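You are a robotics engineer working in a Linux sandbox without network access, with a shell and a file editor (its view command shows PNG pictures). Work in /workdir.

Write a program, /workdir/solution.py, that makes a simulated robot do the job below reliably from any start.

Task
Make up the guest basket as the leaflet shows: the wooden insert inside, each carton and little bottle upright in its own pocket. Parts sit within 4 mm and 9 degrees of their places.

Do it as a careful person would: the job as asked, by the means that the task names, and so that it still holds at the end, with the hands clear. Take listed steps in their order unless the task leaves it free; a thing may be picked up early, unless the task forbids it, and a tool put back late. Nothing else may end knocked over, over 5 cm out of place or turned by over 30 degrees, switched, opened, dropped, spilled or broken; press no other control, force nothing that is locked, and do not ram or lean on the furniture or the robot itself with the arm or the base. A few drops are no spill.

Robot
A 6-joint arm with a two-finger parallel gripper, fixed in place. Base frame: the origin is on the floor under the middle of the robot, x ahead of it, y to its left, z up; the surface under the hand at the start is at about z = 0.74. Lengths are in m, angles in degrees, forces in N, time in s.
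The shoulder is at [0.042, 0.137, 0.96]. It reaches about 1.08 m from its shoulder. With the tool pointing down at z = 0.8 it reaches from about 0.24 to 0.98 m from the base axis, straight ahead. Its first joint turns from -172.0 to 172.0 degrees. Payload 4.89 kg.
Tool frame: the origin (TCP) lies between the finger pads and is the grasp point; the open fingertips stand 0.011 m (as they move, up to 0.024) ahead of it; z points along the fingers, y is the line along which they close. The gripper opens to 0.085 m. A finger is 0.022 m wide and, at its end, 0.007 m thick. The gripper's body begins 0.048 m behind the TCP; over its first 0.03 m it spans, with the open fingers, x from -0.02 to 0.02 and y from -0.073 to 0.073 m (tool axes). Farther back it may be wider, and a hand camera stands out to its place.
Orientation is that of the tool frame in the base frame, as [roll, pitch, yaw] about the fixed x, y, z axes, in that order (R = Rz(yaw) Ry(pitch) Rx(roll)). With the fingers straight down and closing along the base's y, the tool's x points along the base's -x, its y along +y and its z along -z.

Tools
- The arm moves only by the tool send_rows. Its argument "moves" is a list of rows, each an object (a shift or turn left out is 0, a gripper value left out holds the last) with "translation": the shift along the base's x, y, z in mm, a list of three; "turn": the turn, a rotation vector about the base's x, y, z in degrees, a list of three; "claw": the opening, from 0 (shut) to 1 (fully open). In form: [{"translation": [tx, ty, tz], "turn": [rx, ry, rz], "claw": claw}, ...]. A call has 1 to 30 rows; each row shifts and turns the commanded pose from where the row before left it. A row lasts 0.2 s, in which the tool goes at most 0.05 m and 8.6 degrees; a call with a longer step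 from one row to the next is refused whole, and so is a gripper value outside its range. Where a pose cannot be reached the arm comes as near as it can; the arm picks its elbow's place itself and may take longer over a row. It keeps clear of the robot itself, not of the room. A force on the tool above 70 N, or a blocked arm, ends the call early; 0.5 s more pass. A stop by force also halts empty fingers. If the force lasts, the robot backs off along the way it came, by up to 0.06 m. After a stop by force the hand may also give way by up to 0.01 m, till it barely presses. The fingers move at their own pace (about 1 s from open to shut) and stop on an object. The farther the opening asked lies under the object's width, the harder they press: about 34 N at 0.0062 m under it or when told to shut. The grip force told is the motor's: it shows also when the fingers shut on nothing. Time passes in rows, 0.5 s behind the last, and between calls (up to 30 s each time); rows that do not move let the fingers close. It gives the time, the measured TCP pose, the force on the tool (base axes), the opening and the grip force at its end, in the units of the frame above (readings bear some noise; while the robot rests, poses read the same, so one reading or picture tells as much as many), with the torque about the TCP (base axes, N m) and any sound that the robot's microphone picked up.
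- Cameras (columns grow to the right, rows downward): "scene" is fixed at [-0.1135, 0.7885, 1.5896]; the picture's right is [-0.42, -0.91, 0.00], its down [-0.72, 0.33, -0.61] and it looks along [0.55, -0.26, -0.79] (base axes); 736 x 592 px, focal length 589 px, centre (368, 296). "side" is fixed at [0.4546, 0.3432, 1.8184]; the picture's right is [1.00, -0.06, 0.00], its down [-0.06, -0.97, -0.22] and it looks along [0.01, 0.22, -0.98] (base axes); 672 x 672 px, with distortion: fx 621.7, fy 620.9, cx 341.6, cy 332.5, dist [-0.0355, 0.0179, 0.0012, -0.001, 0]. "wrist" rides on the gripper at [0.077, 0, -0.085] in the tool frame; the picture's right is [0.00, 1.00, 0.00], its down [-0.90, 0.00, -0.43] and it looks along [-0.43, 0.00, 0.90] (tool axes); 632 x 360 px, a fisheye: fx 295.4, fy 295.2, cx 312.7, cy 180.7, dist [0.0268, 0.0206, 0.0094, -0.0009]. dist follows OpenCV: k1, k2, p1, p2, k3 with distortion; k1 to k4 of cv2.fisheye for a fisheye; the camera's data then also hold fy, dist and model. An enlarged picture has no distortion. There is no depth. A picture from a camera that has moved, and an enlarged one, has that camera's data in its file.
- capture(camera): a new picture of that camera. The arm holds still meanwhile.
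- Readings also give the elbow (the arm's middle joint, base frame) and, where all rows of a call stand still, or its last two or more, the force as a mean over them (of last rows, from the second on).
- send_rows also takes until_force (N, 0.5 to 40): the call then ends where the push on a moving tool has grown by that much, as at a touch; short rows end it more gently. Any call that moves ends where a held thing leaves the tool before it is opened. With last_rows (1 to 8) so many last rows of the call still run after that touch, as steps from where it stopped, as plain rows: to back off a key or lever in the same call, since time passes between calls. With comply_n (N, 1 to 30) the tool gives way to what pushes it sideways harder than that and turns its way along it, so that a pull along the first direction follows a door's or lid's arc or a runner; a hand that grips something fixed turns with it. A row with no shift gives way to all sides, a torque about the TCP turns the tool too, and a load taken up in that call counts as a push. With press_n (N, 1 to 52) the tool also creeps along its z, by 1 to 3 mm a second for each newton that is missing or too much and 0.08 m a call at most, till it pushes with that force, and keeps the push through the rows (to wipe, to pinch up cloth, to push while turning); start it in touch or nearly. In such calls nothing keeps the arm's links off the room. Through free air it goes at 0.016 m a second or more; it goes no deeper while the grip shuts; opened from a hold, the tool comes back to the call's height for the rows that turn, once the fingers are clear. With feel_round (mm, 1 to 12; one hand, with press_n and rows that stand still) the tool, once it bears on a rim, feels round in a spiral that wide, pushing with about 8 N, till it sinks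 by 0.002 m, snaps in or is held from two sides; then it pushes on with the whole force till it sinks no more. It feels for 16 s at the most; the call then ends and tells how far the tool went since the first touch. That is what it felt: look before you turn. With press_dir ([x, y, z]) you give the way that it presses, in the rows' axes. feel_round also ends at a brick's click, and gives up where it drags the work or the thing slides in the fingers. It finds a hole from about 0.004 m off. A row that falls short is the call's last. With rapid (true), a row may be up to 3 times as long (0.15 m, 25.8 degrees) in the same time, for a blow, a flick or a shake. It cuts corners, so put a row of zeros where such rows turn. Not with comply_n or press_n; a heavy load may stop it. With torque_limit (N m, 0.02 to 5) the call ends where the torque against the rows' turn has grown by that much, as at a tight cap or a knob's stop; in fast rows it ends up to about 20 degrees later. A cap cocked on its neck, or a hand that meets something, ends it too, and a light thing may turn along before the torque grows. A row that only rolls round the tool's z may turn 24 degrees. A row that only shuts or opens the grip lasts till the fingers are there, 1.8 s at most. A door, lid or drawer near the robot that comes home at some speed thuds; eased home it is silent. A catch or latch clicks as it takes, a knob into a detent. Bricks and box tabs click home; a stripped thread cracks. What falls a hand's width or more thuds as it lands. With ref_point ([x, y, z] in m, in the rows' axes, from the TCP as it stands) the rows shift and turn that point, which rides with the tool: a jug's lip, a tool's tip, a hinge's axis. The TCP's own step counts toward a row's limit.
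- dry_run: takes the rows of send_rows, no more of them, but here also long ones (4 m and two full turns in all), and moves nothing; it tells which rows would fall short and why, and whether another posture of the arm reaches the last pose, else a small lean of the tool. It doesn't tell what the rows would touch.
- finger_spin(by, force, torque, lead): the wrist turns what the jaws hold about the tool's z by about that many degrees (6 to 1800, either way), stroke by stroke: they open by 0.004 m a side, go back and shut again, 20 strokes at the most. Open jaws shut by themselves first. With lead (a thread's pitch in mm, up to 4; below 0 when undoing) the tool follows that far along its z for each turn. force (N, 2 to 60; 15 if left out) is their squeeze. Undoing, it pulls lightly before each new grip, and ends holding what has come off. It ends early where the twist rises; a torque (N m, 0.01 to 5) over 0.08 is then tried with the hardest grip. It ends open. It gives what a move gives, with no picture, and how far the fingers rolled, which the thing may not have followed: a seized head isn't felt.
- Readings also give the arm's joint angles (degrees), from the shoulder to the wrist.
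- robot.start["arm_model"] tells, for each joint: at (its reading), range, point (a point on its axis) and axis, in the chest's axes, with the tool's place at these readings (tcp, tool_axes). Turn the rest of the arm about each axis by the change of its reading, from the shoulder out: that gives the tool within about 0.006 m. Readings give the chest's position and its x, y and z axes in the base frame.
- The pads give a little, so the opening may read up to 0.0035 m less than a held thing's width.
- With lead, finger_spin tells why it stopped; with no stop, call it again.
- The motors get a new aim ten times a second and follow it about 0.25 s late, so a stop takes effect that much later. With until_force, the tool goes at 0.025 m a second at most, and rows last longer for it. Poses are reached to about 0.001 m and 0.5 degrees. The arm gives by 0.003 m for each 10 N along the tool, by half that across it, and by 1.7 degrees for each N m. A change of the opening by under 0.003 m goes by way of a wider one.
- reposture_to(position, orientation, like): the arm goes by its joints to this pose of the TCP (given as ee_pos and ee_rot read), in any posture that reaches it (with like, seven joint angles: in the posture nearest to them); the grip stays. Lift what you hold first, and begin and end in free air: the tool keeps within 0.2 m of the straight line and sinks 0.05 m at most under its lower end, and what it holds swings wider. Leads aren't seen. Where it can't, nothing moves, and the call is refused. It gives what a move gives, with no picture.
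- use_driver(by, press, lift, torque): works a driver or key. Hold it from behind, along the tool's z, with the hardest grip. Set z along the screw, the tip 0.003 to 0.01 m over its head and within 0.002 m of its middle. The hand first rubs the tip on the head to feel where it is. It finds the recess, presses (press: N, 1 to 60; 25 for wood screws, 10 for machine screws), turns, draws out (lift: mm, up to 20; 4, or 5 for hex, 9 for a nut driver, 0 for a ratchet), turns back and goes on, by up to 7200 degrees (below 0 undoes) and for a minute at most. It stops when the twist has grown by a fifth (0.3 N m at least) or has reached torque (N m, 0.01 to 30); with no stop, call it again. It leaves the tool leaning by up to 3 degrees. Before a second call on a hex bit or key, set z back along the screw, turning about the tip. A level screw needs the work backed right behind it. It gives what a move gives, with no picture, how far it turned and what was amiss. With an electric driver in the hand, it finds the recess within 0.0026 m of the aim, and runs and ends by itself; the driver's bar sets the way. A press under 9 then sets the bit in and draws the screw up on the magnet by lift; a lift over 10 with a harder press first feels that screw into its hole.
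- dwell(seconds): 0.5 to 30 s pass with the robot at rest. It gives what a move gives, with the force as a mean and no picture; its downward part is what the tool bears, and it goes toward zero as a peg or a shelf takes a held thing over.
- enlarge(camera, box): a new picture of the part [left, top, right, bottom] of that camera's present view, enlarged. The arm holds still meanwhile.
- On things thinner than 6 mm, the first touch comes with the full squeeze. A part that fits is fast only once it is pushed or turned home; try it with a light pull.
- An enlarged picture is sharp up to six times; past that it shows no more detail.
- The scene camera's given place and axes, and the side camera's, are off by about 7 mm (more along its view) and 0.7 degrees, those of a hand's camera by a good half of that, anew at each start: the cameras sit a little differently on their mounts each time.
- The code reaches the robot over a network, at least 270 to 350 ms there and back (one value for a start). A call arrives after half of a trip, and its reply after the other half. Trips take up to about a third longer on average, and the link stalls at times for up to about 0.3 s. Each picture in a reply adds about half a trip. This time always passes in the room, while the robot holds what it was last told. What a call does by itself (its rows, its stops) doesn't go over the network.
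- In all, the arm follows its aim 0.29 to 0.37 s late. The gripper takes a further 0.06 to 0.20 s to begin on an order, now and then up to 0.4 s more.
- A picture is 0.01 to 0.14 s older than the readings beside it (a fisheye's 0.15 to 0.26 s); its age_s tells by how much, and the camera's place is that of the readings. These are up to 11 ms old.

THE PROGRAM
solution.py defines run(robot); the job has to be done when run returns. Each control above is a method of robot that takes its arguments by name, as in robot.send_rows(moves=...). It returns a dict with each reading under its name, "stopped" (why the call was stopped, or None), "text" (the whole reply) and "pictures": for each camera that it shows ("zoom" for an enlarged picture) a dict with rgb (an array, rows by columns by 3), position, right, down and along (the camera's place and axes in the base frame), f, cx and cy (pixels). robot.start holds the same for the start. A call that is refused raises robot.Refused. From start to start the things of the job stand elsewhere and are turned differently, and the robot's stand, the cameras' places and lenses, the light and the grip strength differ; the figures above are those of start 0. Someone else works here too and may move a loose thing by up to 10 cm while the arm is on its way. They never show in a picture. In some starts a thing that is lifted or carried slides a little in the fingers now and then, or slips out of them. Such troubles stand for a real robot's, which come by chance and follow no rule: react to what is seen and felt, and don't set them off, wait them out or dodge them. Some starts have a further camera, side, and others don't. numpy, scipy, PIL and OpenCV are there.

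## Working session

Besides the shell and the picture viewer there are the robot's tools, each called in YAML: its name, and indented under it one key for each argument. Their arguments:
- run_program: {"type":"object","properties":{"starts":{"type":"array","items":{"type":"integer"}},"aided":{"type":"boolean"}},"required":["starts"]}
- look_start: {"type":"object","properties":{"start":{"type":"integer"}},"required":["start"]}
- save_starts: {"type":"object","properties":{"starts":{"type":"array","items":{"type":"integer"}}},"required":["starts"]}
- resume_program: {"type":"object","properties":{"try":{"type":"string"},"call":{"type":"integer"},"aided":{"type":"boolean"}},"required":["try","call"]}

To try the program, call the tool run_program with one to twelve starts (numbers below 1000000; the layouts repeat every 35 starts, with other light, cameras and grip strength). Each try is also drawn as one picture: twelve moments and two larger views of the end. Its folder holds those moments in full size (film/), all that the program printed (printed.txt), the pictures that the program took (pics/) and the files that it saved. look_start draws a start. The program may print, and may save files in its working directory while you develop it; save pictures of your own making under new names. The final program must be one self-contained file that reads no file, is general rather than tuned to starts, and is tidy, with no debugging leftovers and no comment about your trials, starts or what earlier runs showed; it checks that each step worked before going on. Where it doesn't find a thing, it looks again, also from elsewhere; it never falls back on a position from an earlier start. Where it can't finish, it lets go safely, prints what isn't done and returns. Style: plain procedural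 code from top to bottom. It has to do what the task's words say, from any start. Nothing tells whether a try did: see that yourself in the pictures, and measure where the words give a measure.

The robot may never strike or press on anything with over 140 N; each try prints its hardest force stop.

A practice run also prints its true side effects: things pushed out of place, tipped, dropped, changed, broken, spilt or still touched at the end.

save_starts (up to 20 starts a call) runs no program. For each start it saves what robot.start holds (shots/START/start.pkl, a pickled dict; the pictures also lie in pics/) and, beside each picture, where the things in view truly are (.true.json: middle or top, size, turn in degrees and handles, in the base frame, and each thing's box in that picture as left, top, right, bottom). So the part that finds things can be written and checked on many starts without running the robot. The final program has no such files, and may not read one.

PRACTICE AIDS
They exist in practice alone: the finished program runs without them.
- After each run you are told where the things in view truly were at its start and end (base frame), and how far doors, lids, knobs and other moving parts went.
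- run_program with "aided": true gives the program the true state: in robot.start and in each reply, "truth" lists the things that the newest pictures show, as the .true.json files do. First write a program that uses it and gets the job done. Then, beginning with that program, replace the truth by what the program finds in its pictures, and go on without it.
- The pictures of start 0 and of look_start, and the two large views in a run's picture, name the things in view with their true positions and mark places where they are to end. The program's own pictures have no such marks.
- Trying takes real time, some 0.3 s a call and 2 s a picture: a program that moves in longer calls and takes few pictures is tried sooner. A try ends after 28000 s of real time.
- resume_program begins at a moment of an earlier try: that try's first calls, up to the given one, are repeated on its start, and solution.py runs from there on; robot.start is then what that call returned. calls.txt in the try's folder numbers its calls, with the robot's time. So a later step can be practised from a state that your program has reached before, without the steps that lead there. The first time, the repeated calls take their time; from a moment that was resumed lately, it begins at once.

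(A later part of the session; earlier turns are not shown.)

```bash
cd /workdir && cat src/a_model.py src/b_motion.py
```

```text
"""Make up the guest basket: the insert, then the bottles, the small cartons and the long cartons.

Lengths are in mm and angles in degrees. A pose is a 4 x 4 matrix in the base frame. Each thing has
its origin in the middle of its foot, z up along it and x along its width.
"""
from functools import lru_cache
from itertools import permutations, product

import cv2
import numpy as np
from scipy.spatial.transform import Rotation

TABLE = 740.0
CARRY = TABLE + 102.0  # nothing that stands on the table reaches this high, the leaflet aside

BOTTLES = {"shampoo": "green", "conditioner": "pink", "bath gel": "orange", "lotion": "white"}
CARTONS = {"soap": ("cream", 53.7, 17.8, 51.8), "shower cap": ("blue", 53.7, 17.8, 71.8),
           "dental kit": ("teal", 35.7, 16.8, 191.7), "comb": ("red", 30.7, 15.8, 191.7)}
POCKETS = {"shampoo": (-47, -24), "conditioner": (-16, -48), "bath gel": (16, -48), "lotion": (47, -24),
           "soap": (-41, 12), "shower cap": (41, 12), "dental kit": (-22.5, 48), "comb": (20.5, 48)}
STEPS = [["insert"], ["shampoo", "conditioner", "bath gel", "lotion"], ["soap", "shower cap"],
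         ["dental kit", "comb"]]
THINGS = ["basket", "insert", *list(CARTONS)[::-1], *BOTTLES]  # the easiest to find come first
BAND = 9.7  # height of a carton's coloured end
INSERT_TOP, POCKET_FLOOR, BASKET_FLOOR = 26.0, 4.0, 5.0
LEAFLET_SLOPE = 60.0
UP = np.array([0, 0, 1.0])

world = {}  # the pose of each thing whose place is known
lost = {}  # where each missing thing was last
state = {}  # the robot, its last readings, what it holds and its cameras' calibration


# ---------------------------------------------------------------- poses

def frame(at=(0, 0, 0), turn=(0, 0, 0)):
    pose = np.eye(4)
    pose[:3, :3] = cv2.Rodrigues(np.radians(np.asarray(turn, float)))[0]
    pose[:3, 3] = at
    return pose


def inverse(pose):
    back = np.eye(4)
    back[:3, :3] = pose[:3, :3].T
    back[:3, 3] = -pose[:3, :3].T @ pose[:3, 3]
    return back


def moved(pose, points):
    return np.asarray(points, float) @ pose[:3, :3].T + pose[:3, 3]


def shifted(pose, by):
    pose = pose.copy()
    pose[:3, 3] += by
    return pose


def raised(pose, by):
    return shifted(pose, (0, 0, by))


def turn_between(a, b):
    return Rotation.from_matrix(b[:3, :3] @ a[:3, :3].T).as_rotvec(degrees=True)


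def between(a, b, part):
    pose = frame(turn=turn_between(a, b) * part) @ a
    pose[:3, 3] = a[:3, 3] + (b[:3, 3] - a[:3, 3]) * part
    return pose


def size(vector):
    return float(np.linalg.norm(vector))


def unit(vectors):
    return vectors / (np.linalg.norm(vectors, axis=-1, keepdims=True) + 1e-12)


def wrapped(angle, period=360.0):
    return (angle + period / 2) % period - period / 2


def heading(vector):
    return float(np.degrees(np.arctan2(vector[1], vector[0])))


def lean(a, b=np.eye(4)):
    """The angle between the z axes of two poses."""
    return float(np.degrees(np.arccos(np.clip(a[:3, 2] @ b[:3, 2], -1, 1))))


# ---------------------------------------------------------------- the arm

AXIS = np.array([60.0, 0.0, 960.0])
UPPER_ARM, FOREARM, OFFSET, WRIST, HAND = 425.0, 392.0, 134.0, 100.0, 242.0
LOWEST = np.array([-165, -90, 13, -60, 15, -170])
HIGHEST = np.array([165, 108, 150, 265, 165, 170])
DOWN = frame(turn=(0, 180, 0))


def joints(tool):
    """The six joint angles for a pose of the tool, with the elbow up; None if it is out of range."""
    z = tool[:3, 2]
    wrist = tool[:3, 3] - HAND * z - AXIS
    span = np.hypot(wrist[0], wrist[1])
    if span < 2 * OFFSET:
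        return None
    swing = np.arctan2(wrist[1], wrist[0]) - np.arcsin(OFFSET / span)
    out = np.array([np.cos(swing), np.sin(swing), 0])
    pitch = np.arctan2(-z @ out, -z[2])
    a, b = wrist @ out - WRIST * np.cos(pitch), wrist[2] + WRIST * np.sin(pitch)
    cosine = (a * a + b * b - UPPER_ARM ** 2 - FOREARM ** 2) / (2 * UPPER_ARM * FOREARM)
    if abs(cosine) > 1:
        return None
    elbow = np.arccos(cosine)
    shoulder = np.arctan2(a, b) - np.arctan2(FOREARM * np.sin(elbow), UPPER_ARM + FOREARM * cosine)
    back = np.array([0, 0, np.sin(pitch)]) - out * np.cos(pitch)
    roll = np.arctan2(-back @ tool[:3, 1], back @ tool[:3, 0])
    side = np.arccos(np.clip(z[1] * out[0] - z[0] * out[1], -1, 1))
    return np.degrees([swing, shoulder, elbow, shoulder + elbow - pitch, side, roll])


def reachable(tool, slack=0.0):
    angles = joints(tool)
    return angles is not None and (angles > LOWEST - slack).all() and (angles < HIGHEST + slack).all()


def arm_frames(angles):
    """The poses of the elbow, the two wrist housings and the tool."""
    elbow = frame(AXIS, (0, 0, angles[0])) @ frame(turn=(0, angles[1], 0)) @ frame((0, 0, UPPER_ARM))
    first = elbow @ frame(turn=(0, angles[2], 0)) @ frame((0, 0, FOREARM), (0, -angles[3], 0))
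    second = first @ frame((0, OFFSET, 0), (90 - angles[4], 0, 0))
    return elbow, first, second, second @ frame((WRIST, 0, -HAND)) @ DOWN @ frame(turn=(0, 0, angles[5]))


# ---------------------------------------------------------------- shapes

def is_long(name):
    return name in CARTONS and CARTONS[name][3] > 100


def block(x, y, z, kind="box"):
    ends = np.array([x, y, z], float)
    return kind, frame(ends.mean(axis=1)), np.abs(ends[:, 1] - ends[:, 0]) / 2


def rod(radius, z, y=0.0):
    return block((-radius, radius), (y - radius, y + radius), z, "rod")


@lru_cache(None)
def solids(name):
    """The room that a thing takes up, as solids: (kind, pose, half sizes), or a bowl's section for the sizes."""
    if name in BOTTLES:
        return [rod(12.1, (0, 55))]
    if name in CARTONS:
        _, width, depth, height = CARTONS[name]
        return [block((-width / 2, width / 2), (-depth / 2, depth / 2), (0, height))]
    if name == "insert":
        return [rod(79, (0, INSERT_TOP)), rod(9.5, (INSERT_TOP, 66), 12)]
    if name == "basket":
        places = [frame((107.2 * s, 4.5 * s, 82), (0, 0, -8.2)) @ frame(turn=(90, 0, 0)) for s in (-1, 1)]
        handles = [("rod", place, np.array([7, 7, 36.9])) for place in places]
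        return [("bowl", frame(), np.array([[0, 0], [86, 0], [96, 25], [104.5, 58]]))] + handles
    board = frame(turn=(LEAFLET_SLOPE, 0, 0)) @ frame((0, 152, -2))
    stand = [block((-210, 210), (y, 193), (0, y * 1.7)) for y in (40, 80, 120)]
    return [("box", board, np.array([210.0, 152, 3]))] + stand


@lru_cache(None)
def obstacles(name):
    """A thing's solids; the basket's handles count with their posts and the room between those."""
    if name != "basket":
        return solids(name)
    handles = [("box", frame((107 * s, 4.5 * s, 71), (0, 0, -8)), np.array([8.0, 45, 18])) for s in (-1, 1)]
    return solids(name)[:1] + handles


def fingertip(opening):
    """How far the fingertips stand ahead of the TCP."""
    return float(np.sqrt(57.0 ** 2 - (opening / 2 - 5.5) ** 2) - 32.5)


def hand_solids(opening, tip):
    """The fingers first, then the rest of the hand, in the tool frame."""
    half = opening / 2
    parts = []
    for x, y, z in [((-11, 11), (half, half + 7), (tip - 38, tip)),
                    ((-7.5, 7.5), (half + 7, half + 13.5), (tip - 42, tip - 6)),
                    ((-16, 16), (half, half + 33), (tip - 58, tip - 41)),
                    ((-18, 18), (min(half, 10), half / 2 + 52), (-65, tip - 58)),
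                    ((-15, 15), (30, half / 5 + 66), (-97, -65))]:
        parts += [block(x, y, z), block(x, (-y[0], -y[1]), z)]
    return parts + [block((-20, 20), (-40, 40), (-105, -48)), rod(39, (-215, -100)),
                    block((-56, -30), (-17, 17), (-124, -81)), block((38, 70), (-10, 10), (-128, -100)),
                    ("box", frame((83, 0, -97), (0, -25.5, 0)), np.array([13.0, 14, 13]))]


def distance(solid, points):
    """How far points lie outside a solid, given in the solid's thing's frame."""
    kind, pose, half = solid
    local = (points - pose[:3, 3]) @ pose[:3, :3]
    if kind == "bowl":
        section = np.stack([np.hypot(local[:, 0], local[:, 1]), local[:, 2]], axis=1)
        gaps = []
        for a, b in zip(half, half[1:]):
            along = np.clip((section - a) @ (b - a) / ((b - a) @ (b - a)), 0, 1)
            gaps.append(np.linalg.norm(section - a - along[:, None] * (b - a), axis=1))
        return np.min(gaps, axis=0) - BASKET_FLOOR
    over = np.abs(local) - half
    if kind == "rod":
        over = np.stack([np.hypot(local[:, 0], local[:, 1]) - half[0], over[:, 2]], axis=1)
    return np.linalg.norm(np.maximum(over, 0), axis=1) + np.minimum(over.max(axis=1), 0)


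def depth_outside(name, pose, points):
    local = moved(inverse(pose), points)
    return np.min([distance(solid, local) for solid in solids(name)], axis=0)


def skin(solid, spacing):
    """Points on the surface of a box or rod, with their normals."""
    kind, pose, half = solid
    grids = [np.linspace(-h, h, int(2 * h / spacing) + 2) for h in half]
    points, normals = [], []
    for axis in range(3) if kind == "box" else [2]:
        for sign in (-1, 1):
            face = np.stack(np.meshgrid(*[[sign * half[axis]] if k == axis else grids[k] for k in range(3)]), -1)
            face = face.reshape(-1, 3)
            if kind == "rod":
                face = face[np.hypot(face[:, 0], face[:, 1]) < half[0]]
            points.append(face)
            normals.append(np.tile(np.eye(3)[axis] * sign, (len(face), 1)))
    if kind == "rod":
        ring = circle(int(2 * np.pi * half[0] / spacing) + 4)
        points += [ring * half[0] + (0, 0, z) for z in grids[2]]
        normals += [ring] * len(grids[2])
    return moved(pose, np.vstack(points)), np.vstack(normals) @ pose[:3, :3].T


def circle(count):
    angles = (np.arange(count) + 0.5) * 2 * np.pi / count
    return np.stack([np.cos(angles), np.sin(angles), 0 * angles], axis=1)


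@lru_cache(None)
def hull(name):
    return np.vstack([skin(solid, 9 if name == "insert" else 6)[0] for solid in solids(name)])


@lru_cache(None)
def hand_hull(opening, width):
    """Points on the hand as it closes from the opening to the width, each with a margin of its own."""
    points, margins = [], []
    for index, solid in enumerate(hand_solids(opening, fingertip(width))):
        points.append(skin(solid, 5 if index < 4 else 13)[0])
        margins.append(np.full(len(points[-1]), 0.0 if index < 4 else 2.0 if index < 6 else 5.0))
    return np.vstack(points), np.concatenate(margins)


def middle(name, pose):
    _, centre, _ = solids(name)[0]
    return moved(pose, centre[:3, 3])


@lru_cache(None)
def extent(name):
    """The radius of a ball round a thing's middle that holds it."""
    kind, _, half = solids(name)[0]
    return {"basket": 150.0, "insert": 82.0, "leaflet": 290.0}.get(name, size(half[1:] if kind == "rod" else half))


def gap_to(name, pose, points, margins=0.0):
    """The least distance of points, less their margins, to a thing; 20 if it is more."""
    away = points - middle(name, pose)
    near = np.einsum("ij,ij->i", away, away) < (extent(name) + 20 + margins) ** 2
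    if not near.any():
        return 20.0
    local = moved(inverse(pose), points[near])
    margins = np.broadcast_to(margins, len(points))[near]
    return min([20.0] + [float((distance(solid, local) - margins).min()) for solid in obstacles(name)])


def gap(points, margins=0.0, skip=()):
    return min([20.0] + [gap_to(name, pose, points, margins) for name, pose in world.items() if name not in skip])


def arm_points(tool):
    """Points along the middle of the arm."""
    elbow, first, second, _ = arm_frames(joints(tool))
    return np.vstack([moved(first, [(0, y, 0) for y in (-25, 25, 75)]),
                      moved(second, [(x, 0, 0) for x in (-25, 25, 60)] + [(WRIST, 0, z) for z in (-25, 25)]),
                      np.linspace(first[:3, 3], elbow[:3, 3], 8)[1:]])


def robot_points(tool, opening, width):
    """Points on the hand and the arm, with their margins."""
    (points, margins), links = hand_hull(round(opening), round(width)), arm_points(tool)
    return np.vstack([moved(tool, points), links]), np.concatenate([margins, np.full(len(links), 60.0)])


# ---------------------------------------------------------------- moving

def read(reply):
    """Take in the readings, and notice if the held thing is gone. Gives the reason if the arm was stopped."""
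    state["tool"] = frame(np.array(reply["ee_pos"]) * 1000,
                          Rotation.from_euler("xyz", reply["ee_rot"], degrees=True).as_rotvec(degrees=True))
    state["opening"] = reply["opening"] * 1000
    if state["held"] and (state["opening"] < 8 or "left the tool" in (reply["stopped"] or "")):
        lost[state["held"]] = middle(state["held"], state["tool"] @ state["grip"])
        state["held"] = None
    return reply["stopped"]


def send(rows, **options):
    try:
        return read(state["robot"].send_rows(moves=rows, **options))
    except state["robot"].Refused as refusal:
        return str(refusal) or "refused"


def paced(leg, step):
    """Poses along a leg, one for each row, easing in and out."""
    efforts = [max(size(b[:3, 3] - a[:3, 3]) / step, size(turn_between(a, b)) / min(7.5, step / 2))
               for a, b in zip(leg, leg[1:])]
    marks = np.concatenate([[0], np.cumsum(efforts)]) + np.arange(len(leg)) * 1e-9
    count = 1
    while True:
        speeds = np.minimum(1, 0.4 * np.minimum(np.arange(count) + 1, count - np.arange(count)))
        if speeds.sum() >= marks[-1]:
            break
        count += 1
    stages = np.interp(np.cumsum(speeds) / speeds.sum() * marks[-1], marks, np.arange(len(leg)))
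    passed = np.minimum(stages.astype(int), len(leg) - 2)
    return [between(leg[index], leg[index + 1], stage - index) for stage, index in zip(stages, passed)]


def follow(legs, step=44.0, opening=None, **options):
    """Go along the legs, each a list of poses. True if the arm was not stopped."""
    poses = [state["aim"]]
    for leg in legs:
        poses += paced([poses[-1]] + list(leg), step)
    rows = [{"translation": (b[:3, 3] - a[:3, 3]).tolist(), "turn": turn_between(a, b).tolist()}
            for a, b in zip(poses, poses[1:])]
    if opening is not None:
        rows[0]["claw"] = min(1.0, opening / 85)
    if not options:
        rows.append({"translation": [0, 0, 0]})
    free = not any(send(rows[first:first + 30], **options) for first in range(0, len(rows), 30))
    # Rows count from the arm's aim. The readings scatter round that, so they correct it only in part.
    arrived = free and size((state["tool"] - poses[-1])[:3, 3]) < 3 and size(turn_between(state["tool"], poses[-1])) < 2
    state["arrivals"] = min(state["arrivals"] + 1, 5) if arrived else 1
    state["aim"] = between(poses[-1], state["tool"], 1 / state["arrivals"])
    return free


def feel(target, force, step=5.0):
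    """Go straight to a pose, stopping at a touch. True if nothing was touched."""
    return follow([[target]], step=step, until_force=force)


def withdraw(by):
    follow([[shifted(state["aim"], by)]], step=16)


def set_fingers(opening):
    send([{"claw": min(1.0, opening / 85)}])


def load_at(tool):
    """Points on the held thing."""
    return moved(tool @ state["grip"], hull(state["held"]))


def moving_points(tool):
    """Points on the robot and on what it holds."""
    points, margins = robot_points(tool, state["opening"], state["opening"])
    if not state["held"]:
        return points, margins
    load = load_at(tool)
    return np.vstack([points, load]), np.concatenate([margins, np.zeros(len(load))])


def underside(tool):
    points, margins = moving_points(tool)
    return float((points[:, 2] - margins).min())


def crossing(corners, ends):
    """The poses from corner to corner, each a set of joint angles, at carrying height; None if they aren't clear.

    The ends come with the room that there is at each, since the way can't be much roomier next to them.
    """
    steps = np.vstack([corners[0]] + [np.linspace(a, b, int(np.abs((b - a) / (1.6, 2, 2, 4, 4, 5)).max()) + 2)[1:]
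                                      for a, b in zip(corners, corners[1:])])
    way = [arm_frames(angles)[3] for angles in steps]
    for index in sorted(range(len(way)), key=lambda index: index % 5):
        if not reachable(way[index], slack=4):
            return None
        pose = way[index] = raised(way[index], max(0, CARRY - underside(way[index])))
        needed = min([10] + [room - 0.5 + size((pose - end)[:2, 3]) / 6 + size(turn_between(pose, end)) / 4
                             for end, room in ends])
        if not reachable(pose, slack=4) or gap(*moving_points(pose)) < needed:
            return None
    return way


def route(target):
    """Up, across and down to a pose, as directly as is clear; None if no such way is found."""
    ends, lifts = [], []
    for end in (state["tool"], target):
        if joints(end) is None:
            return None
        rises = {max(0, CARRY + lift - underside(end)) for lift in (0, 30, 65, 115, 170, 230, 300)}
        lifts.append([joints(raised(end, rise)) for rise in rises if reachable(raised(end, rise), slack=4)])
        ends.append((end, gap(*moving_points(end))))
    direct, random = list(product(*lifts)), np.random.default_rng(0)
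    bent = [(a, (a + b) / 2 + random.normal(size=6) * (15, 15, 15, 20, 20, 40), b) for a, b in (direct * 200)[:200]]
    first, last = joints(state["tool"]), joints(target)
    for ways in (direct, bent):
        for corners in sorted(ways, key=lambda way: np.linalg.norm(np.diff([first, *way, last], axis=0), axis=1).sum()):
            way = crossing(corners, ends)
            if way:
                return [way[:1], way[1:], [target]]
    return None


def travel(target, opening=None):
    """Go to a pose over everything on the table. True if the tool got there."""
    legs = route(target)
    if legs is None:
        return False
    ends = [state["tool"]] + [leg[-1] for leg in legs]
    legs = [leg for leg, a, b in zip(legs, ends, ends[1:]) if len(leg) > 1 or size(b[:3, 3] - a[:3, 3]) > 0.5]
    return follow(legs, 36 if state["held"] else 44, opening) and size((state["tool"] - target)[:3, 3]) < 10
```

```bash
cd /workdir && cat src/d_plan.py
```

```text
# ---------------------------------------------------------------- choosing a grasp

PICK_PLAYS, PLACE_PLAYS = (13, 7, 4.5), (8, 3.5)  # how much wider than a thing the fingers may stand
STAND_OFF = 30.0  # the length of the last, slow stretch to a grasp
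FAIR_MOVE = 13.0  # a move that costs more is too awkward to count on beforehand
weighed = {}  # how the hand fits at the poses tried since the things were last seen
failures = []  # the tool's poses at which a thing could not be taken or put


@lru_cache(None)
def grasps(name):
    """Ways to hold a thing: (cost, width, the tool's pose in the thing's frame), cheapest first."""
    if name == "insert":
        sides = [(0, 19.0, frame((0, 12, 0), (0, 0, spin))) for spin in range(0, 360, 15)]
        levels, reaches = [(0, 55)], [(0, 9), (0.5, 6)]
    elif name in BOTTLES:
        sides = [(0, 23.6, frame())]
        levels, reaches = [(0, 46), (1, 36), (2, 26)], [(0, 9), (0.3, 5), (1, 1)]
    else:
        _, width, depth, height = CARTONS[name]
        offsets = (0,) if is_long(name) else (0, -7, 7, -14, 14)
        sides = [(abs(x) / 20, depth, frame((x, 0, 0))) for x in offsets] + [(1, width, frame(turn=(0, 0, 90)))]
        levels = [(0, height - 10), (0.5, height - 22), (2, height / 2)]
        if is_long(name):
            levels = [(0, height - 22), (0.3, height - 36), (0.6, height - 50), (1, height - 10), (2, height / 2)]
        reaches = [(0, 9), (0.3, 6), (0.6, 1.5), (0.8, -1.8)]
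    found = []
    for side_cost, width, side in sides:
        for tilt in (0, 15, 30, 45, 60, 75, 90, 135, -15, -30, -45, -90):
            for level_cost, level in levels:
                for reach_cost, reach in reaches:
                    grasp = side @ frame((0, 0, level), (0, -tilt, 0)) @ DOWN @ frame((0, 0, reach - fingertip(width)))
                    found.append((side_cost + level_cost + reach_cost + abs(tilt) / 20 + (tilt < 0), width, grasp))
    return sorted(found, key=lambda way: way[0])


@lru_cache(None)
def skewed(name):
    """The same ways turned a little off the thing's faces, for when the arm can't line up with those."""
    return [(cost + 2, width + 1, frame(grasp[:3, 3], (0, 0, skew)) @ frame(-grasp[:3, 3]) @ grasp)
            for cost, width, grasp in grasps(name) for skew in (-10, 10)]


@lru_cache(None)
def pinches(name):
    """Ways to hold a thing by any two opposite sides and from any direction, for when it lies awkwardly."""
    kind, centre, half = solids(name)[0]
    random, found = np.random.default_rng(0), []
    for axis, turn in ((1, (0, 0, 0)), (0, (0, 0, 90)), (2, (90, 0, 0))):
        face = (half - 4) * (1 - np.eye(3)[axis]) * ((0.7, 0.7, 0) if kind == "rod" and axis == 2 else
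                                                    (0, 0, 1) if kind == "rod" else 1)
        for _ in range(2400 // len(symmetries(name)) if half[axis] < 38 else 0):
            contact, aside, reach = random.uniform(-face, face), random.uniform(-6, 6), random.uniform(3, 12)
            grasp = centre @ frame(contact, turn) @ frame(turn=(0, random.uniform(0, 360), 0))
            found.append((size(contact) / 20 + abs(aside) / 6 + 6 / reach, 2 * half[axis],
                          grasp @ frame((aside, 0, reach - fingertip(2 * half[axis])))))
    return sorted(found, key=lambda way: way[0])


@lru_cache(None)
def symmetries(name):
    period = 360 if name in ("insert", "leaflet") else 15 if name in BOTTLES else 180
    return [frame(turn=(0, 0, spin)) for spin in range(0, 360, period)]


def hand_fit(name, pose, tool, width, plays, slack=0.0):
    """How well the hand gets to a thing at this pose, with what opening and which way back; None if it can't.

    Slack lets a move that is under way go on with a little less room than it was planned with.
    """
    if tool[2, 2] > -0.45 + slack / 10 or not reachable(tool, 3 * slack) or not reachable(raised(tool, 110), 3 * slack):
        return None
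    angles, least = joints(tool), 0.7 - slack
    strain = abs(angles[5]) / 150 + max(0, 35 - angles[2]) / 20 + max(0, abs(angles[4] - 90) - 45) / 15
    strain += sum(3 * max(0, 1 - size((tool - other)[:3, 3]) / 20 - size(turn_between(tool, other)) / 30)
                  for other in failures)
    for rank, play in enumerate(plays):
        points, margins = robot_points(tool, width + play, width)
        if (points[:, 2] - margins).min() < TABLE + 1.2 - 3 * slack or gap_to(name, pose, points, margins) < least:
            return None
        room = gap(points, margins, skip=(name,))
        for slanted, back in enumerate((UP, -tool[:3, 2]) if room > least + 0.3 else ()):
            shifts = np.vstack([np.outer((0.25, 0.55, 1), back * STAND_OFF), back * STAND_OFF + np.outer((22, 50), UP)])
            swept = (points[::2] + shifts[:, None]).reshape(-1, 3), np.tile(margins[::2], len(shifts))
            if min(gap_to(name, pose, *swept), gap(*swept, skip=(name,))) > least:
                return {"cost": strain + rank ** 2 + max(0, 9 - room) / 3 + 2 * slanted, "tool": tool, "pose": pose,
                        "opening": width + play, "back": back * STAND_OFF, "roll": angles[5]}
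    return None


def hand_fits(name, pose, way, plays, slack=0.0):
    """The fits of one way of holding a thing at this pose, over the thing's symmetries."""
    _, width, grasp = way
    key = (pose.tobytes(), grasp.tobytes(), plays, slack)
    if key not in weighed:
        fits = [hand_fit(name, pose @ spin, pose @ spin @ grasp, width, plays, slack) for spin in symmetries(name)]
        weighed[key] = [fit for fit in fits if fit]
    return weighed[key]


def plan_move(name, start, goals, ways, limit=np.inf):
    """The best of the ways to take a thing from its start to one of the goals, given as (cost, pose)."""
    best = None
    for way, (goal_cost, goal) in product(ways, goals):
        if way[0] + goal_cost >= limit:
            continue
        places = hand_fits(name, goal, way, PLACE_PLAYS)
        for pick, place in product(places and hand_fits(name, start, way, PICK_PLAYS), places):
            cost = way[0] + goal_cost + pick["cost"] + place["cost"] + abs(pick["roll"] - place["roll"]) / 300
            if cost < limit:
                limit = cost
                best = dict(pick, name=name, width=way[1], grasp=inverse(start) @ pick["tool"], goal=goal, cost=cost)
    return best


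def plan_place(goals):
    """How best to set the held thing down at one of the goals, as it sits in the fingers now."""
    weighed.clear()
    way = (0, state["width"], inverse(state["grip"]))
    places = []
    for (cost, goal), slack in product(goals, (0, 1)):
        for place in hand_fits(state["held"], goal, way, PLACE_PLAYS, slack):
            turned = size(turn_between(state["tool"], place["tool"])) > 8
            places.append(dict(place, goal=goal, cost=place["cost"] + cost + 3 * slack + turned))
    return min(places, key=lambda place: place["cost"], default=None)


def home(name):
    if name == "insert":
        return raised(world["basket"], BASKET_FLOOR)
    return world["insert"] @ frame((*POCKETS[name], POCKET_FLOOR))


def home_goals(name):
    """The poses in which a thing may be set down in its place, as far as nothing is in their way."""
    if not {"basket", "insert"} <= {*world, name}:
        return []
    pose = home(name)
    goals = [(0, pose)]
    if name == "insert":
        away = unit(pose[:3, 3] * (1, 1, 0))
        goals = [(2 * (1 - goal[:3, 1] @ away), goal) for goal in (pose, pose @ frame(turn=(0, 0, 180)))]
    if is_long(name):
        # Leant outward within its pocket's play, a long carton leaves room for a finger beside its neighbour.
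        outward = np.sign(POCKETS[name][0])
        goals.append((1.5, pose @ frame((0, 0, 11), (0, 3.5 * outward, 0)) @ frame((0, 0, -10))))
    skip = [name, "insert", "basket"] + (riders(name) if name == "insert" else [])
    return [(cost, goal) for cost, goal in goals
            if all(gap(moved(raised(goal, height), hull(name)), skip=skip) > 1 for height in (0, 40, 80))]


def resting(name):
    """The ways in which a thing can rest on a level surface, with its middle over the origin."""
    if name not in POCKETS:
        return [frame()]
    half = solids(name)[0][2]
    poses = [frame(), frame((0, half[2], half[1]), (90, 0, 0))]
    if name in CARTONS:
        poses.append(frame((-half[2], 0, half[0]), (0, 90, 0)))
    return poses + [frame((0, 0, 2 * half[2]), (180, 0, 0))]


def free_spots(name, here):
    """Places on the table, among those where things stood, that are roomy and in easy reach."""
    border = cv2.convexHull(np.array(state["ground"], np.float32))
    low, high = border.min(axis=(0, 1)), border.max(axis=(0, 1))
    grid = product(np.arange(low[0], high[0], 30), np.arange(low[1], high[1], 30))
    spots = np.array([(x, y, TABLE + 30) for x, y in grid if 420 < np.hypot(x - AXIS[0], y) < 830
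                      and cv2.pointPolygonTest(border, (float(x), float(y)), False) >= 0]).reshape(-1, 3)
    rooms = np.min([depth_outside(other, pose, spots) for other, pose in world.items() if other != name], axis=0)
    rooms -= min(extent(name), 80)
    chosen = []
    for index in np.argsort(np.linalg.norm(spots - here, axis=1) / 4 - np.minimum(rooms, 100)):
        if rooms[index] > 15 and all(size(spots[index] - other) > 80 for other in chosen):
            chosen.append(spots[index])
    return [spot - 30 * UP for spot in chosen[:5]]


def stops(name, spot):
    """The poses in which a thing can rest at a spot."""
    poses = [frame(spot, (0, 0, heading(spot - AXIS) + spin)) @ rest
             for rest in (resting(name)[1:3] if is_long(name) else resting(name))
             for spin in range(0, 1 if name in BOTTLES and rest[2, 2] ** 2 > 0.5 else 360, 30)]
    return [pose for pose in poses if gap(moved(pose, hull(name)), skip=(name,)) > 15]


def leading_to(name, goals, poses):
    """Those poses from which one fair move takes a thing to one of the goals, each with the whole cost."""
    limit = min([cost for cost, _ in goals], default=0) + FAIR_MOVE
    plans = [plan_move(name, pose, goals, grasps(name), limit) for pose in poses]
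    return [(plan["cost"], pose) for plan, pose in zip(plans, poses) if plan]


def plan_detour(name, needed):
    """A move to a free spot from which the thing can go home, at once or by one more stop; if needed, to any."""
    start, homes, anyhow = world[name], home_goals(name), None
    spots = free_spots(name, middle(name, start))
    for kind in (grasps, pinches, skewed):
        ways = [way for way in kind(name) if hand_fits(name, start, way, PICK_PLAYS)]
        for twice, spot in product((False, True), spots if ways else []):
            poses = [pose for pose in stops(name, spot) if plan_move(name, start, [(0, pose)], ways)]
            onward = leading_to(name, homes, stops(name, spot)) if twice and poses else homes
            plan = plan_move(name, start, leading_to(name, onward, poses), ways)
            if plan:
                return dict(plan, homeward=False)
            anyhow = anyhow or plan_move(name, start, [(0, pose) for pose in poses], ways)
    return dict(anyhow, homeward=False) if needed and anyhow else None


def plan_next(name, due):
    """The next move for a thing: home if that is due and can be done, else to a better place on the table."""
    weighed.clear()
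    plan = due and plan_move(name, world[name], home_goals(name), grasps(name))
    return dict(plan, homeward=True) if plan else plan_detour(name, not due or name in riders("basket"))


def plan_clearing(name, due):
    """A move that takes another thing out of this one's way."""
    places = np.array([middle(name, world[name]), middle(name, home(name))])
    others = [other for other in POCKETS if other in world and other != name]
    for other in sorted(others, key=lambda other: depth_outside(other, world[other], places).min())[:4]:
        pose = world.pop(other)
        helps = plan_next(name, due)
        world[other] = pose
        weighed.clear()
        plan = helps and plan_detour(other, True)
        if plan:
            return plan
    return None
```

```bash
cd /workdir && cat src/c4_find.py; ls runs/031_start1018 runs/031_start1018/film
```

```text
# ---------------------------------------------------------------- finding things

# How freely a thing may shift along, and turn about, three axes.
LEVEL, LOOSE = np.array([1, 1, 0, 0, 0, 1]), np.ones(6)
GRIPPED, SLIDING = np.array([1, 0.1, 1, 0.1, 1.5, 0.1]), np.array([0.1, 0.1, 1, 0.1, 1.5, 0.1])
SNUG = np.array([0.15, 0.15, 0.15, 0.1, 0.07, 0.1])
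FAINT, PLAUSIBLE, CONVINCING = 0.38, 0.5, 0.66  # ratings
SHOWN = 0.35  # the share of a thing's outline that a picture must show to tell anything about it


def scores(name, poses, views):
    """How well the colours in the pictures go with each of many poses; for one alone, hidden parts are left out."""
    inset, total = 3.0 * max(1, extent(name) / 100), 0
    for colour, rows in edges(name, False):
        points, face, beyond, outward, _ = rows.astype(np.float32).transpose(1, 0, 2)
        gain, count = np.zeros((2, len(poses)))
        for view in views:
            local = (inverse(camera(view)) @ poses).astype(np.float32)
            eyes = -np.einsum("nij,ni->nj", local[:, :3, :3], local[:, :3, 3])
            least = np.linalg.norm(eyes, axis=1)[:, None] * grazing(rows)
            owner, row = np.nonzero((eyes @ face.T - dots(points, face) > least) &
                                    (eyes @ beyond.T - dots(points, beyond) <= least))
            places = (local[:, :3, :3] @ points.T + local[:, :3, 3:])[owner, :, row]
            across = (local[:, :3, :3] @ outward.T)[owner, :, row]
            across -= places * (dots(across, places) / dots(places, places))[:, None]
            inner, outer = (pixels_of(view, places + side * unit(across)) for side in (-inset, inset))
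            shown = lookup(view["clear"], inner) * (places[:, 2] > 20)
            if len(poses) == 1:
                shown = shown * in_sight(view, moved(camera(view), places), skip=(name,))
            step = lookup(view["tones"], inner) - lookup(view["tones"], outer)
            match = lookup(likeness(view, colour), inner) * (1 - 0.4 * lookup(likeness(view, colour), outer))
            gain += np.bincount(owner, shown * match * (1 - 0.02 / (dots(step, step) + 0.025)), len(poses))
            count += np.bincount(owner, shown, len(poses))
        total += np.sqrt((gain + 1) / (count + 4))
    return (total / len(edges(name, False))) ** 2


def best_first(name, poses, views):
    marks = [scores(name, poses[first:first + 1000], views) for first in range(0, len(poses), 1000)]
    return poses[np.argsort(-np.concatenate(marks))]


def frames(shifts, turns):
    poses = np.tile(np.eye(4), (len(turns), 1, 1))
    poses[:, :3, :3] = Rotation.from_rotvec(turns, degrees=True).as_matrix()
    poses[:, :3, 3] = shifts
    return poses


def climb(name, poses, views, spread, pivot=None):
    """Improve each pose by trying others near it. Gives them best first."""
    random = np.random.default_rng(0)
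    pivots = np.array([frame(middle(name, pose)) if pivot is None else pivot for pose in poses])
    for scale in np.geomspace(1, 0.25, 7):
        steps = random.normal(size=(10 * np.count_nonzero(spread), 6)) * spread * scale
        steps[0] = 0
        tried = pivots[:, None] @ frames(steps[:, :3], steps[:, 3:]) @ (np.linalg.inv(pivots) @ poses)[:, None]
        marks = scores(name, tried.reshape(-1, 4, 4), views).reshape(len(poses), -1)
        poses = tried[np.arange(len(poses)), marks.argmax(axis=1)]
    return poses[np.argsort(-marks.max(axis=1))]


def landmarks(name):
    """The patches by which a thing is spotted: colour, middle and radius."""
    if name == "basket":
        return [("cane", np.array([0, 0, 25.0]), 100.0)]
    if name == "leaflet":
        x, y, radius = DRAWINGS[-1]
        return [("print", moved(frame(turn=(LEAFLET_SLOPE, 0, 0)), (x, y, 0)), radius)]
    return [(colour, centre[:3, 3], np.sort(half)[1:].mean()) for (_, centre, half), colour in painted(name)
            if colour not in ("white", "dark")]


def patches(view, colour, radius):
    """The directions in which a picture shows patches of this colour and size."""
    eye = camera(view)
    radius *= view["f"] * max(0.5, -eye[2, 2]) / max(80, eye[2, 3] - TABLE - 30)
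    shrink = max(1, radius / 5)
    image = likeness(view, colour).astype(np.float32) * view["clear"]
    image = cv2.resize(image, None, fx=1 / shrink, fy=1 / shrink, interpolation=cv2.INTER_AREA)
    near, far = (cv2.GaussianBlur(image, (0, 0), part * radius / shrink) for part in (0.5, 1.5))
    blobs = near - 0.8 * far
    rows, columns = np.nonzero((blobs >= cv2.dilate(blobs, np.ones((5, 5)))) & (blobs > 0.08))
    best = np.argsort(-blobs[rows, columns])[:16]
    pixels = (np.c_[columns, rows][best] + 0.5) * shrink - 0.5
    return np.c_[(pixels - view["centre"]) / view["f"], np.ones(len(best))] @ eye[:3, :3].T


def at_heights(view, ray, heights):
    eye = camera(view)[:3, 3]
    return eye + ray * ((heights - eye[2]) / min(ray[2], -1e-3))[:, None]


def mismatch(name, a, b):
    """How far two poses of a thing are apart, its symmetries aside: (mm, degrees)."""
    turn = lean(a, b) if name in BOTTLES else min(size(turn_between(a @ spin, b)) for spin in symmetries(name))
    return size(middle(name, a) - middle(name, b)), turn


def distinct(name, poses, count, within):
    """The first so many poses that are unlike each other."""
    chosen, limits = [], (within, np.degrees(1.5 * within / min(extent(name), 60)))
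    for pose in poses[:40 * count]:
        if len(chosen) < count and not any(np.less(mismatch(name, pose, other), limits).all() for other in chosen):
            chosen.append(pose)
    return np.array(chosen)


def possible(name, poses):
    """Those of many poses that have a thing within reach, over the table and not inside another."""
    _, centre, half = solids(name)[0]
    middles = (poses @ centre)[:, :3, 3]
    fine = np.hypot(middles[:, 0] - AXIS[0], middles[:, 1]) < 1400
    if name == "insert" and "basket" in world:
        fine &= depth_outside("basket", world["basket"], poses[:, :3, 3]) > -3
    if name in POCKETS:
        fine &= middles[:, 2] - np.abs(poses[:, 2, 2]) * half[2] > TABLE - 5
        for other in set(world) - {name}:
            fine &= depth_outside(other, world[other], middles) > (0 if other == "insert" else half.min() - 3)
    return poses[fine]


def level_guesses(name, views):
    """Poses, standing or lying on the table, that put one of a thing's landmarks on a like patch in a picture."""
    stances = np.array([frame((0, 0, TABLE), (0, 0, spin)) @ rest for rest in resting(name)
                        for spin in range(0, 1 if name in BOTTLES and rest[2, 2] ** 2 > 0.5 else 360,
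                                          10 if extent(name) > 60 else 20)])
    found = [np.zeros((0, 4, 4))]
    if name == "insert" and "basket" in world:
        found.append(home(name) @ frames((0, 0, 0), np.outer(np.arange(0, 360, 10), (0, 0, 1))))
    for view, (colour, centre, radius) in product(views, landmarks(name)):
        marks = stances[:, :3, :3] @ centre + stances[:, :3, 3]
        heights, level = np.unique(np.round(marks[:, 2]), return_inverse=True)
        for ray in patches(view, colour, radius):
            places, poses = at_heights(view, ray, heights), stances.copy()
            poses[:, :2, 3] += (places[level] - marks)[:, :2]
            found.append(poses[in_sight(view, places, skip=(name,))[level]])
    return np.vstack(found)


def loose_guesses(name, views):
    """Poses turned every way, with a landmark at a place where several pictures show its colour."""
    found = [np.zeros((0, 4, 4))]
    turned = frames((0, 0, 0), Rotation.random(150 if name in BOTTLES else 2500, 0).as_rotvec(degrees=True))
    for colour, centre, radius in landmarks(name):
        heights = TABLE + np.arange(8, 100 + extent(name), 6)
        places = [at_heights(view, ray, heights) for view in views for ray in patches(view, colour, radius)]
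        if not places:
            continue
        places, agreed = np.vstack(places), 0
        for view in views:
            patch = moved(camera(view), circle(7) * radius / 2) - camera(view)[:3, 3]
            match = lookup(likeness(view, colour), project(view, places[:, None] + patch)).mean(axis=1)
            agreed += np.where(in_sight(view, places, skip=(name,)), match - 0.3, 0)
        chosen, most = [], 12 if name in BOTTLES else 5
        for place in places[np.argsort(-agreed)[:300]]:
            if len(chosen) < most and all(size(place - other) > radius * 0.7 for other in chosen):
                chosen.append(place)
                found.append(frame(place) @ turned @ frame(-centre))
    return np.vstack(found)


def rated(name, pose, views, freedom, reach, pivot=None):
    """A pose fitted to the pictures, how well they bear it out and how much of the thing they show."""
    pivot = frame(middle(name, pose)) if pivot is None else pivot
    pose, seen = fit_edges(name, pose, views, pivot, freedom * reach, reach)
    share = max(seen["share"]) if seen else 0.0
    weights = (0.8, 0.2) if name == state["held"] else (0.6, 0.4)  # colours matter less where there is no mistaking it
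    rating = np.dot(weights, (support(seen), scores(name, pose[None], views)[0])) * min(1, 0.6 + share)
    return {"pose": pose, "rating": rating, "share": share}


def candidates(name, views, guesses, freedom):
    """The few guesses that go best with the pictures, improved and rated."""
    rough, poses = max(5, extent(name) / 8), possible(name, guesses)
    for _ in range(2 if freedom is LOOSE else 1):
        if not len(poses):
            return []
        poses = distinct(name, best_first(name, poses, views), 14, rough)
        poses = climb(name, poses, views, freedom * (rough, rough, rough, 8, 8, 8))
        if freedom is LOOSE and name not in BOTTLES:
            spins = frames((0, 0, 0), np.outer(np.arange(0, 360, 12), (0, 0, 1)))
            poses = best_first(name, (poses[:5, None] @ spins).reshape(-1, 4, 4), views)
        poses = possible(name, poses)
    found = [rated(name, pose, views, freedom, rough * 0.7) for pose in distinct(name, poses, 5, rough)]
    return [option for option in found if len(possible(name, option["pose"][None]))]


def is_level(name, pose):
    """Whether a thing rests flat on the table or, the insert, on the basket's floor."""
    heights = (TABLE, TABLE + BASKET_FLOOR) if name == "insert" else (TABLE,)
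    return any(abs(middle(name, pose)[2] - middle(name, rest)[2] - height) < 1e-3
               for rest, height in product(resting(name), heights))


def is_seated(name, pose):
    return name in POCKETS and "insert" in world and size((pose - home(name))[:3, 3]) < 4 and lean(pose) < 9


def riders(name):
    """The things that are in the basket or on the insert."""
    if name not in ("basket", "insert") or name not in world:
        return []
    radius = 95 if name == "basket" else 70
    return [other for other in set(world) - {"leaflet", "basket", name}
            if size(moved(inverse(world[name]), middle(other, world[other]))[:2]) < radius]


def best_of(options):
    return max(options, key=lambda option: option["rating"], default={"rating": 0})


def favoured(option, by):
    return dict(option, rating=option["rating"] + by)


def tracked(name, pose, views):
    """A thing fitted near a pose, with no more freedom than it has there."""
    if not is_seated(name, pose):
        return rated(name, pose, views, LEVEL if is_level(name, pose) else LOOSE, 4)
    leans, sway = ((0, -5.5, 5.5), 0.4) if is_long(name) else ((0,), 0)
    starts = [home(name) @ frame((0, 0, 11), (angle, 0, 0)) @ frame((0, 0, -11)) for angle in leans]
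    options = [rated(name, start, views, np.array([0.3, 0.3, 0, sway, sway, 0.3]), 3, start) for start in starts]
    return favoured(best_of(options), 0.1)  # it stands in shade


def find(name, views, loosely):
    """The likeliest pose of a thing: in its pocket, flat on the table or, loosely, at any angle."""
    options = [tracked(name, home(name), views)] if name in POCKETS and "insert" in world else []
    for guesses, freedom in [(level_guesses, LEVEL)] + [(loose_guesses, LOOSE)] * loosely:
        if best_of(option for option in options if option["share"] > SHOWN)["rating"] < CONVINCING:
            found = candidates(name, views, guesses(name, views), freedom)
            options += [favoured(option, -0.04 * (freedom is LOOSE)) for option in found]
    return best_of(option for option in options if option["share"] > SHOWN)


def observe(name, views, least=CONVINCING):
    """Measure a thing where it is thought to be, or find it elsewhere with at least this rating.

    False if it is missing. A thing whose place the pictures don't show is taken to be there still.
    """
    before = world.get(name)
    best = {"rating": 0, "share": 1} if before is None else tracked(name, before, views)
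    if best["share"] < SHOWN:
        return True
    if best["rating"] < CONVINCING:
        if name == "insert" and name in riders("basket"):
            other = tracked(name, shifted(before, (home(name) - before)[:3, 3]), views)
        else:
            loosely = before is None or not (is_level(name, before) or is_seated(name, before))
            other = find(name, views, loosely and name not in ("leaflet", "basket"))
        best = other if other["rating"] > max(least, best["rating"] + 0.08) else best
    note("observe", name, [], best)
    if best["rating"] < min(least, PLAUSIBLE):
        return False
    pose = best["pose"]
    if before is not None:
        pose = min((pose @ spin for spin in symmetries(name)), key=lambda spun: size(turn_between(spun, before)))
        for other in riders(name) if name == "insert" or max(mismatch(name, pose, before)) > 3 else ():
            world[other] = pose @ inverse(before) @ world[other]
    world[name] = pose
    return True


def notice_changes(views, skip=()):
    """Measure anew what the pictures don't show quite in its old place. True if something has moved."""
    changed = False
    for name in [name for name in THINGS if name in world and name not in skip]:
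        before = world[name]
        seen = tracked(name, before, views)
        if seen["share"] > 0.5 and (seen["rating"] < PLAUSIBLE or mismatch(name, before, seen["pose"])[0] > 3):
            observe(name, views)
            changed |= mismatch(name, before, world[name])[0] > 3
    return changed


def observe_grip(views, missed):
    """Find the held thing, which may have slid and pivoted in the fingers. True if it clearly hasn't.

    The pictures tell some directions poorly, so of the poses that suit them the least changed one counts.
    A change is likelier once the thing has missed its place.
    """
    name, tool = state["held"], state["tool"]
    gripped, pivot = tool @ state["grips"][-1], tool @ frame((0, 0, fingertip(state["opening"]) - 12))
    pivot = pivot @ frame(turn=(0, heading((-tool[2, 2], -tool[2, 0])), 0))  # its z points down, the way things slide

    def changed(start, freedom):
        option = rated(name, start, views, freedom, 3, pivot)
        change = inverse(pivot) @ option["pose"] @ inverse(gripped) @ pivot
        odds = 0.02 + size(change[:3, 3] / (50, 50, 400)) + size(turn_between(frame(), change)) / 300
        return favoured(option, -min(0.2, odds * (0.8 if missed else 1.5)))

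    def tried(*steps):
        steps = np.array(list(product(*steps)), float)
        poses = pivot @ frames(steps[:, :3], steps[:, 3:]) @ inverse(pivot) @ gripped
        return distinct(name, best_first(name, poses, views), 4, 3)

    options = [rated(name, tool @ grip, views, SNUG, 2, pivot) for grip in state["grips"][::-1]]
    starts = tried([0], [0], range(0, 15, 2), [0], range(-14, 15), [0])
    options += [changed(start, SLIDING) for start in (gripped, *starts)]
    if name == "insert":  # its knob is round, so it may spin as well
        starts = tried([0], [0], range(0, 9, 4), [0], range(-8, 9, 4), range(-45, 46, 3))
        options += [changed(start, LOOSE) for start in starts]
    if missed or best_of(options)["rating"] < CONVINCING:
        starts = tried(range(-12, 13, 6), [0], range(-6, 19, 6), [0], range(-80, 81, 4), [0])
        starts = climb(name, starts, views, np.array([2, 0, 2, 0, 2, 0]), pivot)
        options += [changed(start, GRIPPED) for start in starts]
    if best_of(options)["rating"] < PLAUSIBLE:
        lengthwise = np.outer(np.arange(-130, 131, 3), UP)  # it may have been moved just before it was gripped
        starts = distinct(name, best_first(name, gripped @ frames(lengthwise, 0 * lengthwise), views), 2, 6)
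        starts = np.array([*starts, *(option["pose"] for option in options)])
        starts = climb(name, starts, views, np.array([3, 2, 3, 12, 6, 12]), pivot)
        options += [changed(start, LOOSE) for start in starts[:3]]
    options.append(favoured(changed(best_of(options)["pose"], LOOSE), -0.05))  # held by a corner, it may twist
    best = best_of(options)
    note("grip", name, options, best)
    if best["rating"] >= FAINT:
        state["grip"] = inverse(tool) @ best["pose"]
        if best is not options[0]:
            state["grips"] = [state["grips"][0], state["grip"]]
    return best is options[0] and best["rating"] >= CONVINCING


def calibrate(views, names, reach, doubt=None):
    """Correct one camera's place: the hand's by the way things move between views, the other by where they are."""
    source = views[0]["source"]
    riding, state["doubts"][source] = source == "wrist", MOUNT_DOUBTS[source] if doubt is None else doubt
    for name in names:
        if name in world and is_level(name, world[name]):
            pivot = frame(middle(name, world[name]))
            pose = fit_edges(name, world[name], views, pivot, LEVEL * (5 if riding else 0.2), reach, source)[0]
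            world[name] = pose if riding else world[name]


def calibrate_scene(view):
    """Find the scene camera's place from the things that the hand's camera has found."""
    shifts = []
    for name in {"basket", "insert", *CARTONS} & set(world):
        grid = np.array(list(product(range(-40, 41, 5), range(-40, 41, 5), [0])), float)
        shifts.append(scores(name, frames(grid, 0 * grid) @ world[name], [view]))
    if shifts:
        state["mounts"]["scene"] = shifted(state["mounts"]["scene"], -grid[np.sum(shifts, axis=0).argmax()])
    for reach in (8, 3):
        calibrate([view], ["insert", "basket", *CARTONS, *BOTTLES], reach)
runs/031_start1018:
calls.txt
film
film.png
log.txt
pics
printed.txt
solution.py
v000.pkl
v000.png
v001.pkl
v001.png
v002.pkl
v002.png
v003.pkl
v003.png
v004.pkl
v004.png
v005.pkl
v005.png
v006.pkl
v006.png
v007.pkl
v007.png
v008.pkl
v008.png
v009.pkl
v009.png
v010.pkl
v010.png
v011.pkl
v011.png
v012.pkl
v012.png
v013.pkl
v013.png
v014.pkl
v014.png
v015.pkl
v015.png
v016.pkl
v016.png
v017.pkl
v017.png
v018.pkl
v018.png
v019.pkl
v019.png
v020.pkl
v020.png
v021.pkl
v021.png
v022.pkl
v022.png
v023.pkl
v023.png
v024.pkl
v024.png
v025.pkl
v025.png
v026.pkl
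v026.png
v027.pkl
v027.png
v028.pkl
v028.png
v029.pkl
v029.png
v030.pkl
v030.png
v031.pkl
v031.png
v032.pkl
v032.png
v033.pkl
v033.png
v034.pkl
v034.png
v035.pkl
v035.png
v036.pkl
v036.png

runs/031_start1018/film:
00_0s.png
01_15s.png
02_24s.png
03_44s.png
04_56s.png
05_65s.png
06_83s.png
07_91s.png
08_141s.png
09_157s.png
10_194s.png
11_228s.png
```

View /workdir/runs/031_start1018/film.png

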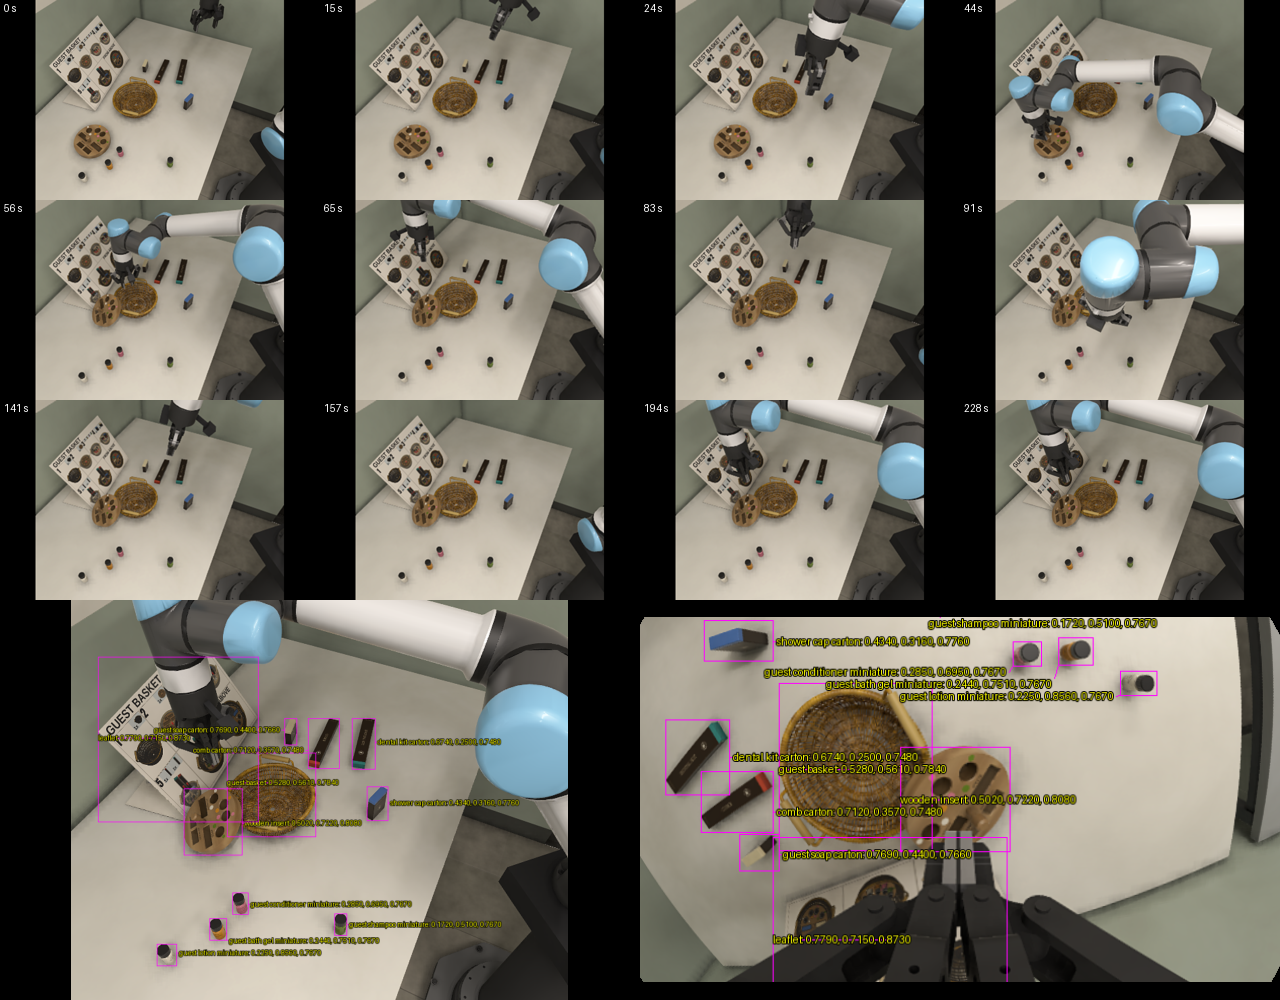

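```bash
cd /workdir && python3 tmp/show.py runs/031_start1018 insert 31 32 33 34 35 36 2>&1 | tail -3; cat tmp/show.py; cat dev/drops.py
```

```text
                                             ~~~~^^^
  File "<string>", line 14, in meta
FileNotFoundError: [Errno 2] No such file or directory: '/workdir/runs/runs/031_start1018/v031.pkl'
# show.py run first last step : the pictures with the believed poses drawn in
exec(open('dev/data.py').read())
def replay(run,i):
    f=f'/workdir/runs/{run}/v{i:03d}.pkl'; d=meta(f)
    state.update(mounts=dict(d['mounts']),casts={k:list(v) for k,v in d['casts'].items()},doubts={},ground=d['ground'],width=d['width'])
    v=load(f,False); world.clear(); world.update(d['world']); return v
if __name__=='__main__':
    run=sys.argv[1]; ims=[]
    for i in map(int,sys.argv[3:]):
        v=replay(run,i); n=state['held'] if sys.argv[2]=='held' else sys.argv[2]
        if n=='-': im=cv2.resize(bright(v['rgb']),(400,400),interpolation=cv2.INTER_AREA)
        else: im=crop(v,n,state['tool']@state['grip'] if n==state['held'] else world[n],400,1.8)
        ims.append(label(im,'%d %s'%(i,v['source'])))
    sheet(ims,4)
_send=send
DR={'rng':np.random.default_rng(int(time.time()*1000)%2**31+os.getpid()),'n':{}}
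def send(rows,**options):
    h=state['held']; st=[f.function for f in _inspect.stack()[1:6]]
    if h and not options and len(rows)>6 and 'travel' in st and DR['n'].get(h,0)<1 and DR['rng'].random()<0.55:
        DR['n'][h]=DR['n'].get(h,0)+1
        k=int(DR['rng'].integers(1,len(rows)-1)); w=min(1,(state['opening']+12)/85)
        _send(rows[:k]+[dict(r,claw=w) for r in rows[k:k+3]])
        say('!! INJECT',h,k,len(rows))
        _send([{'claw':0}])
        return 'left the tool'
    return _send(rows,**options)
```

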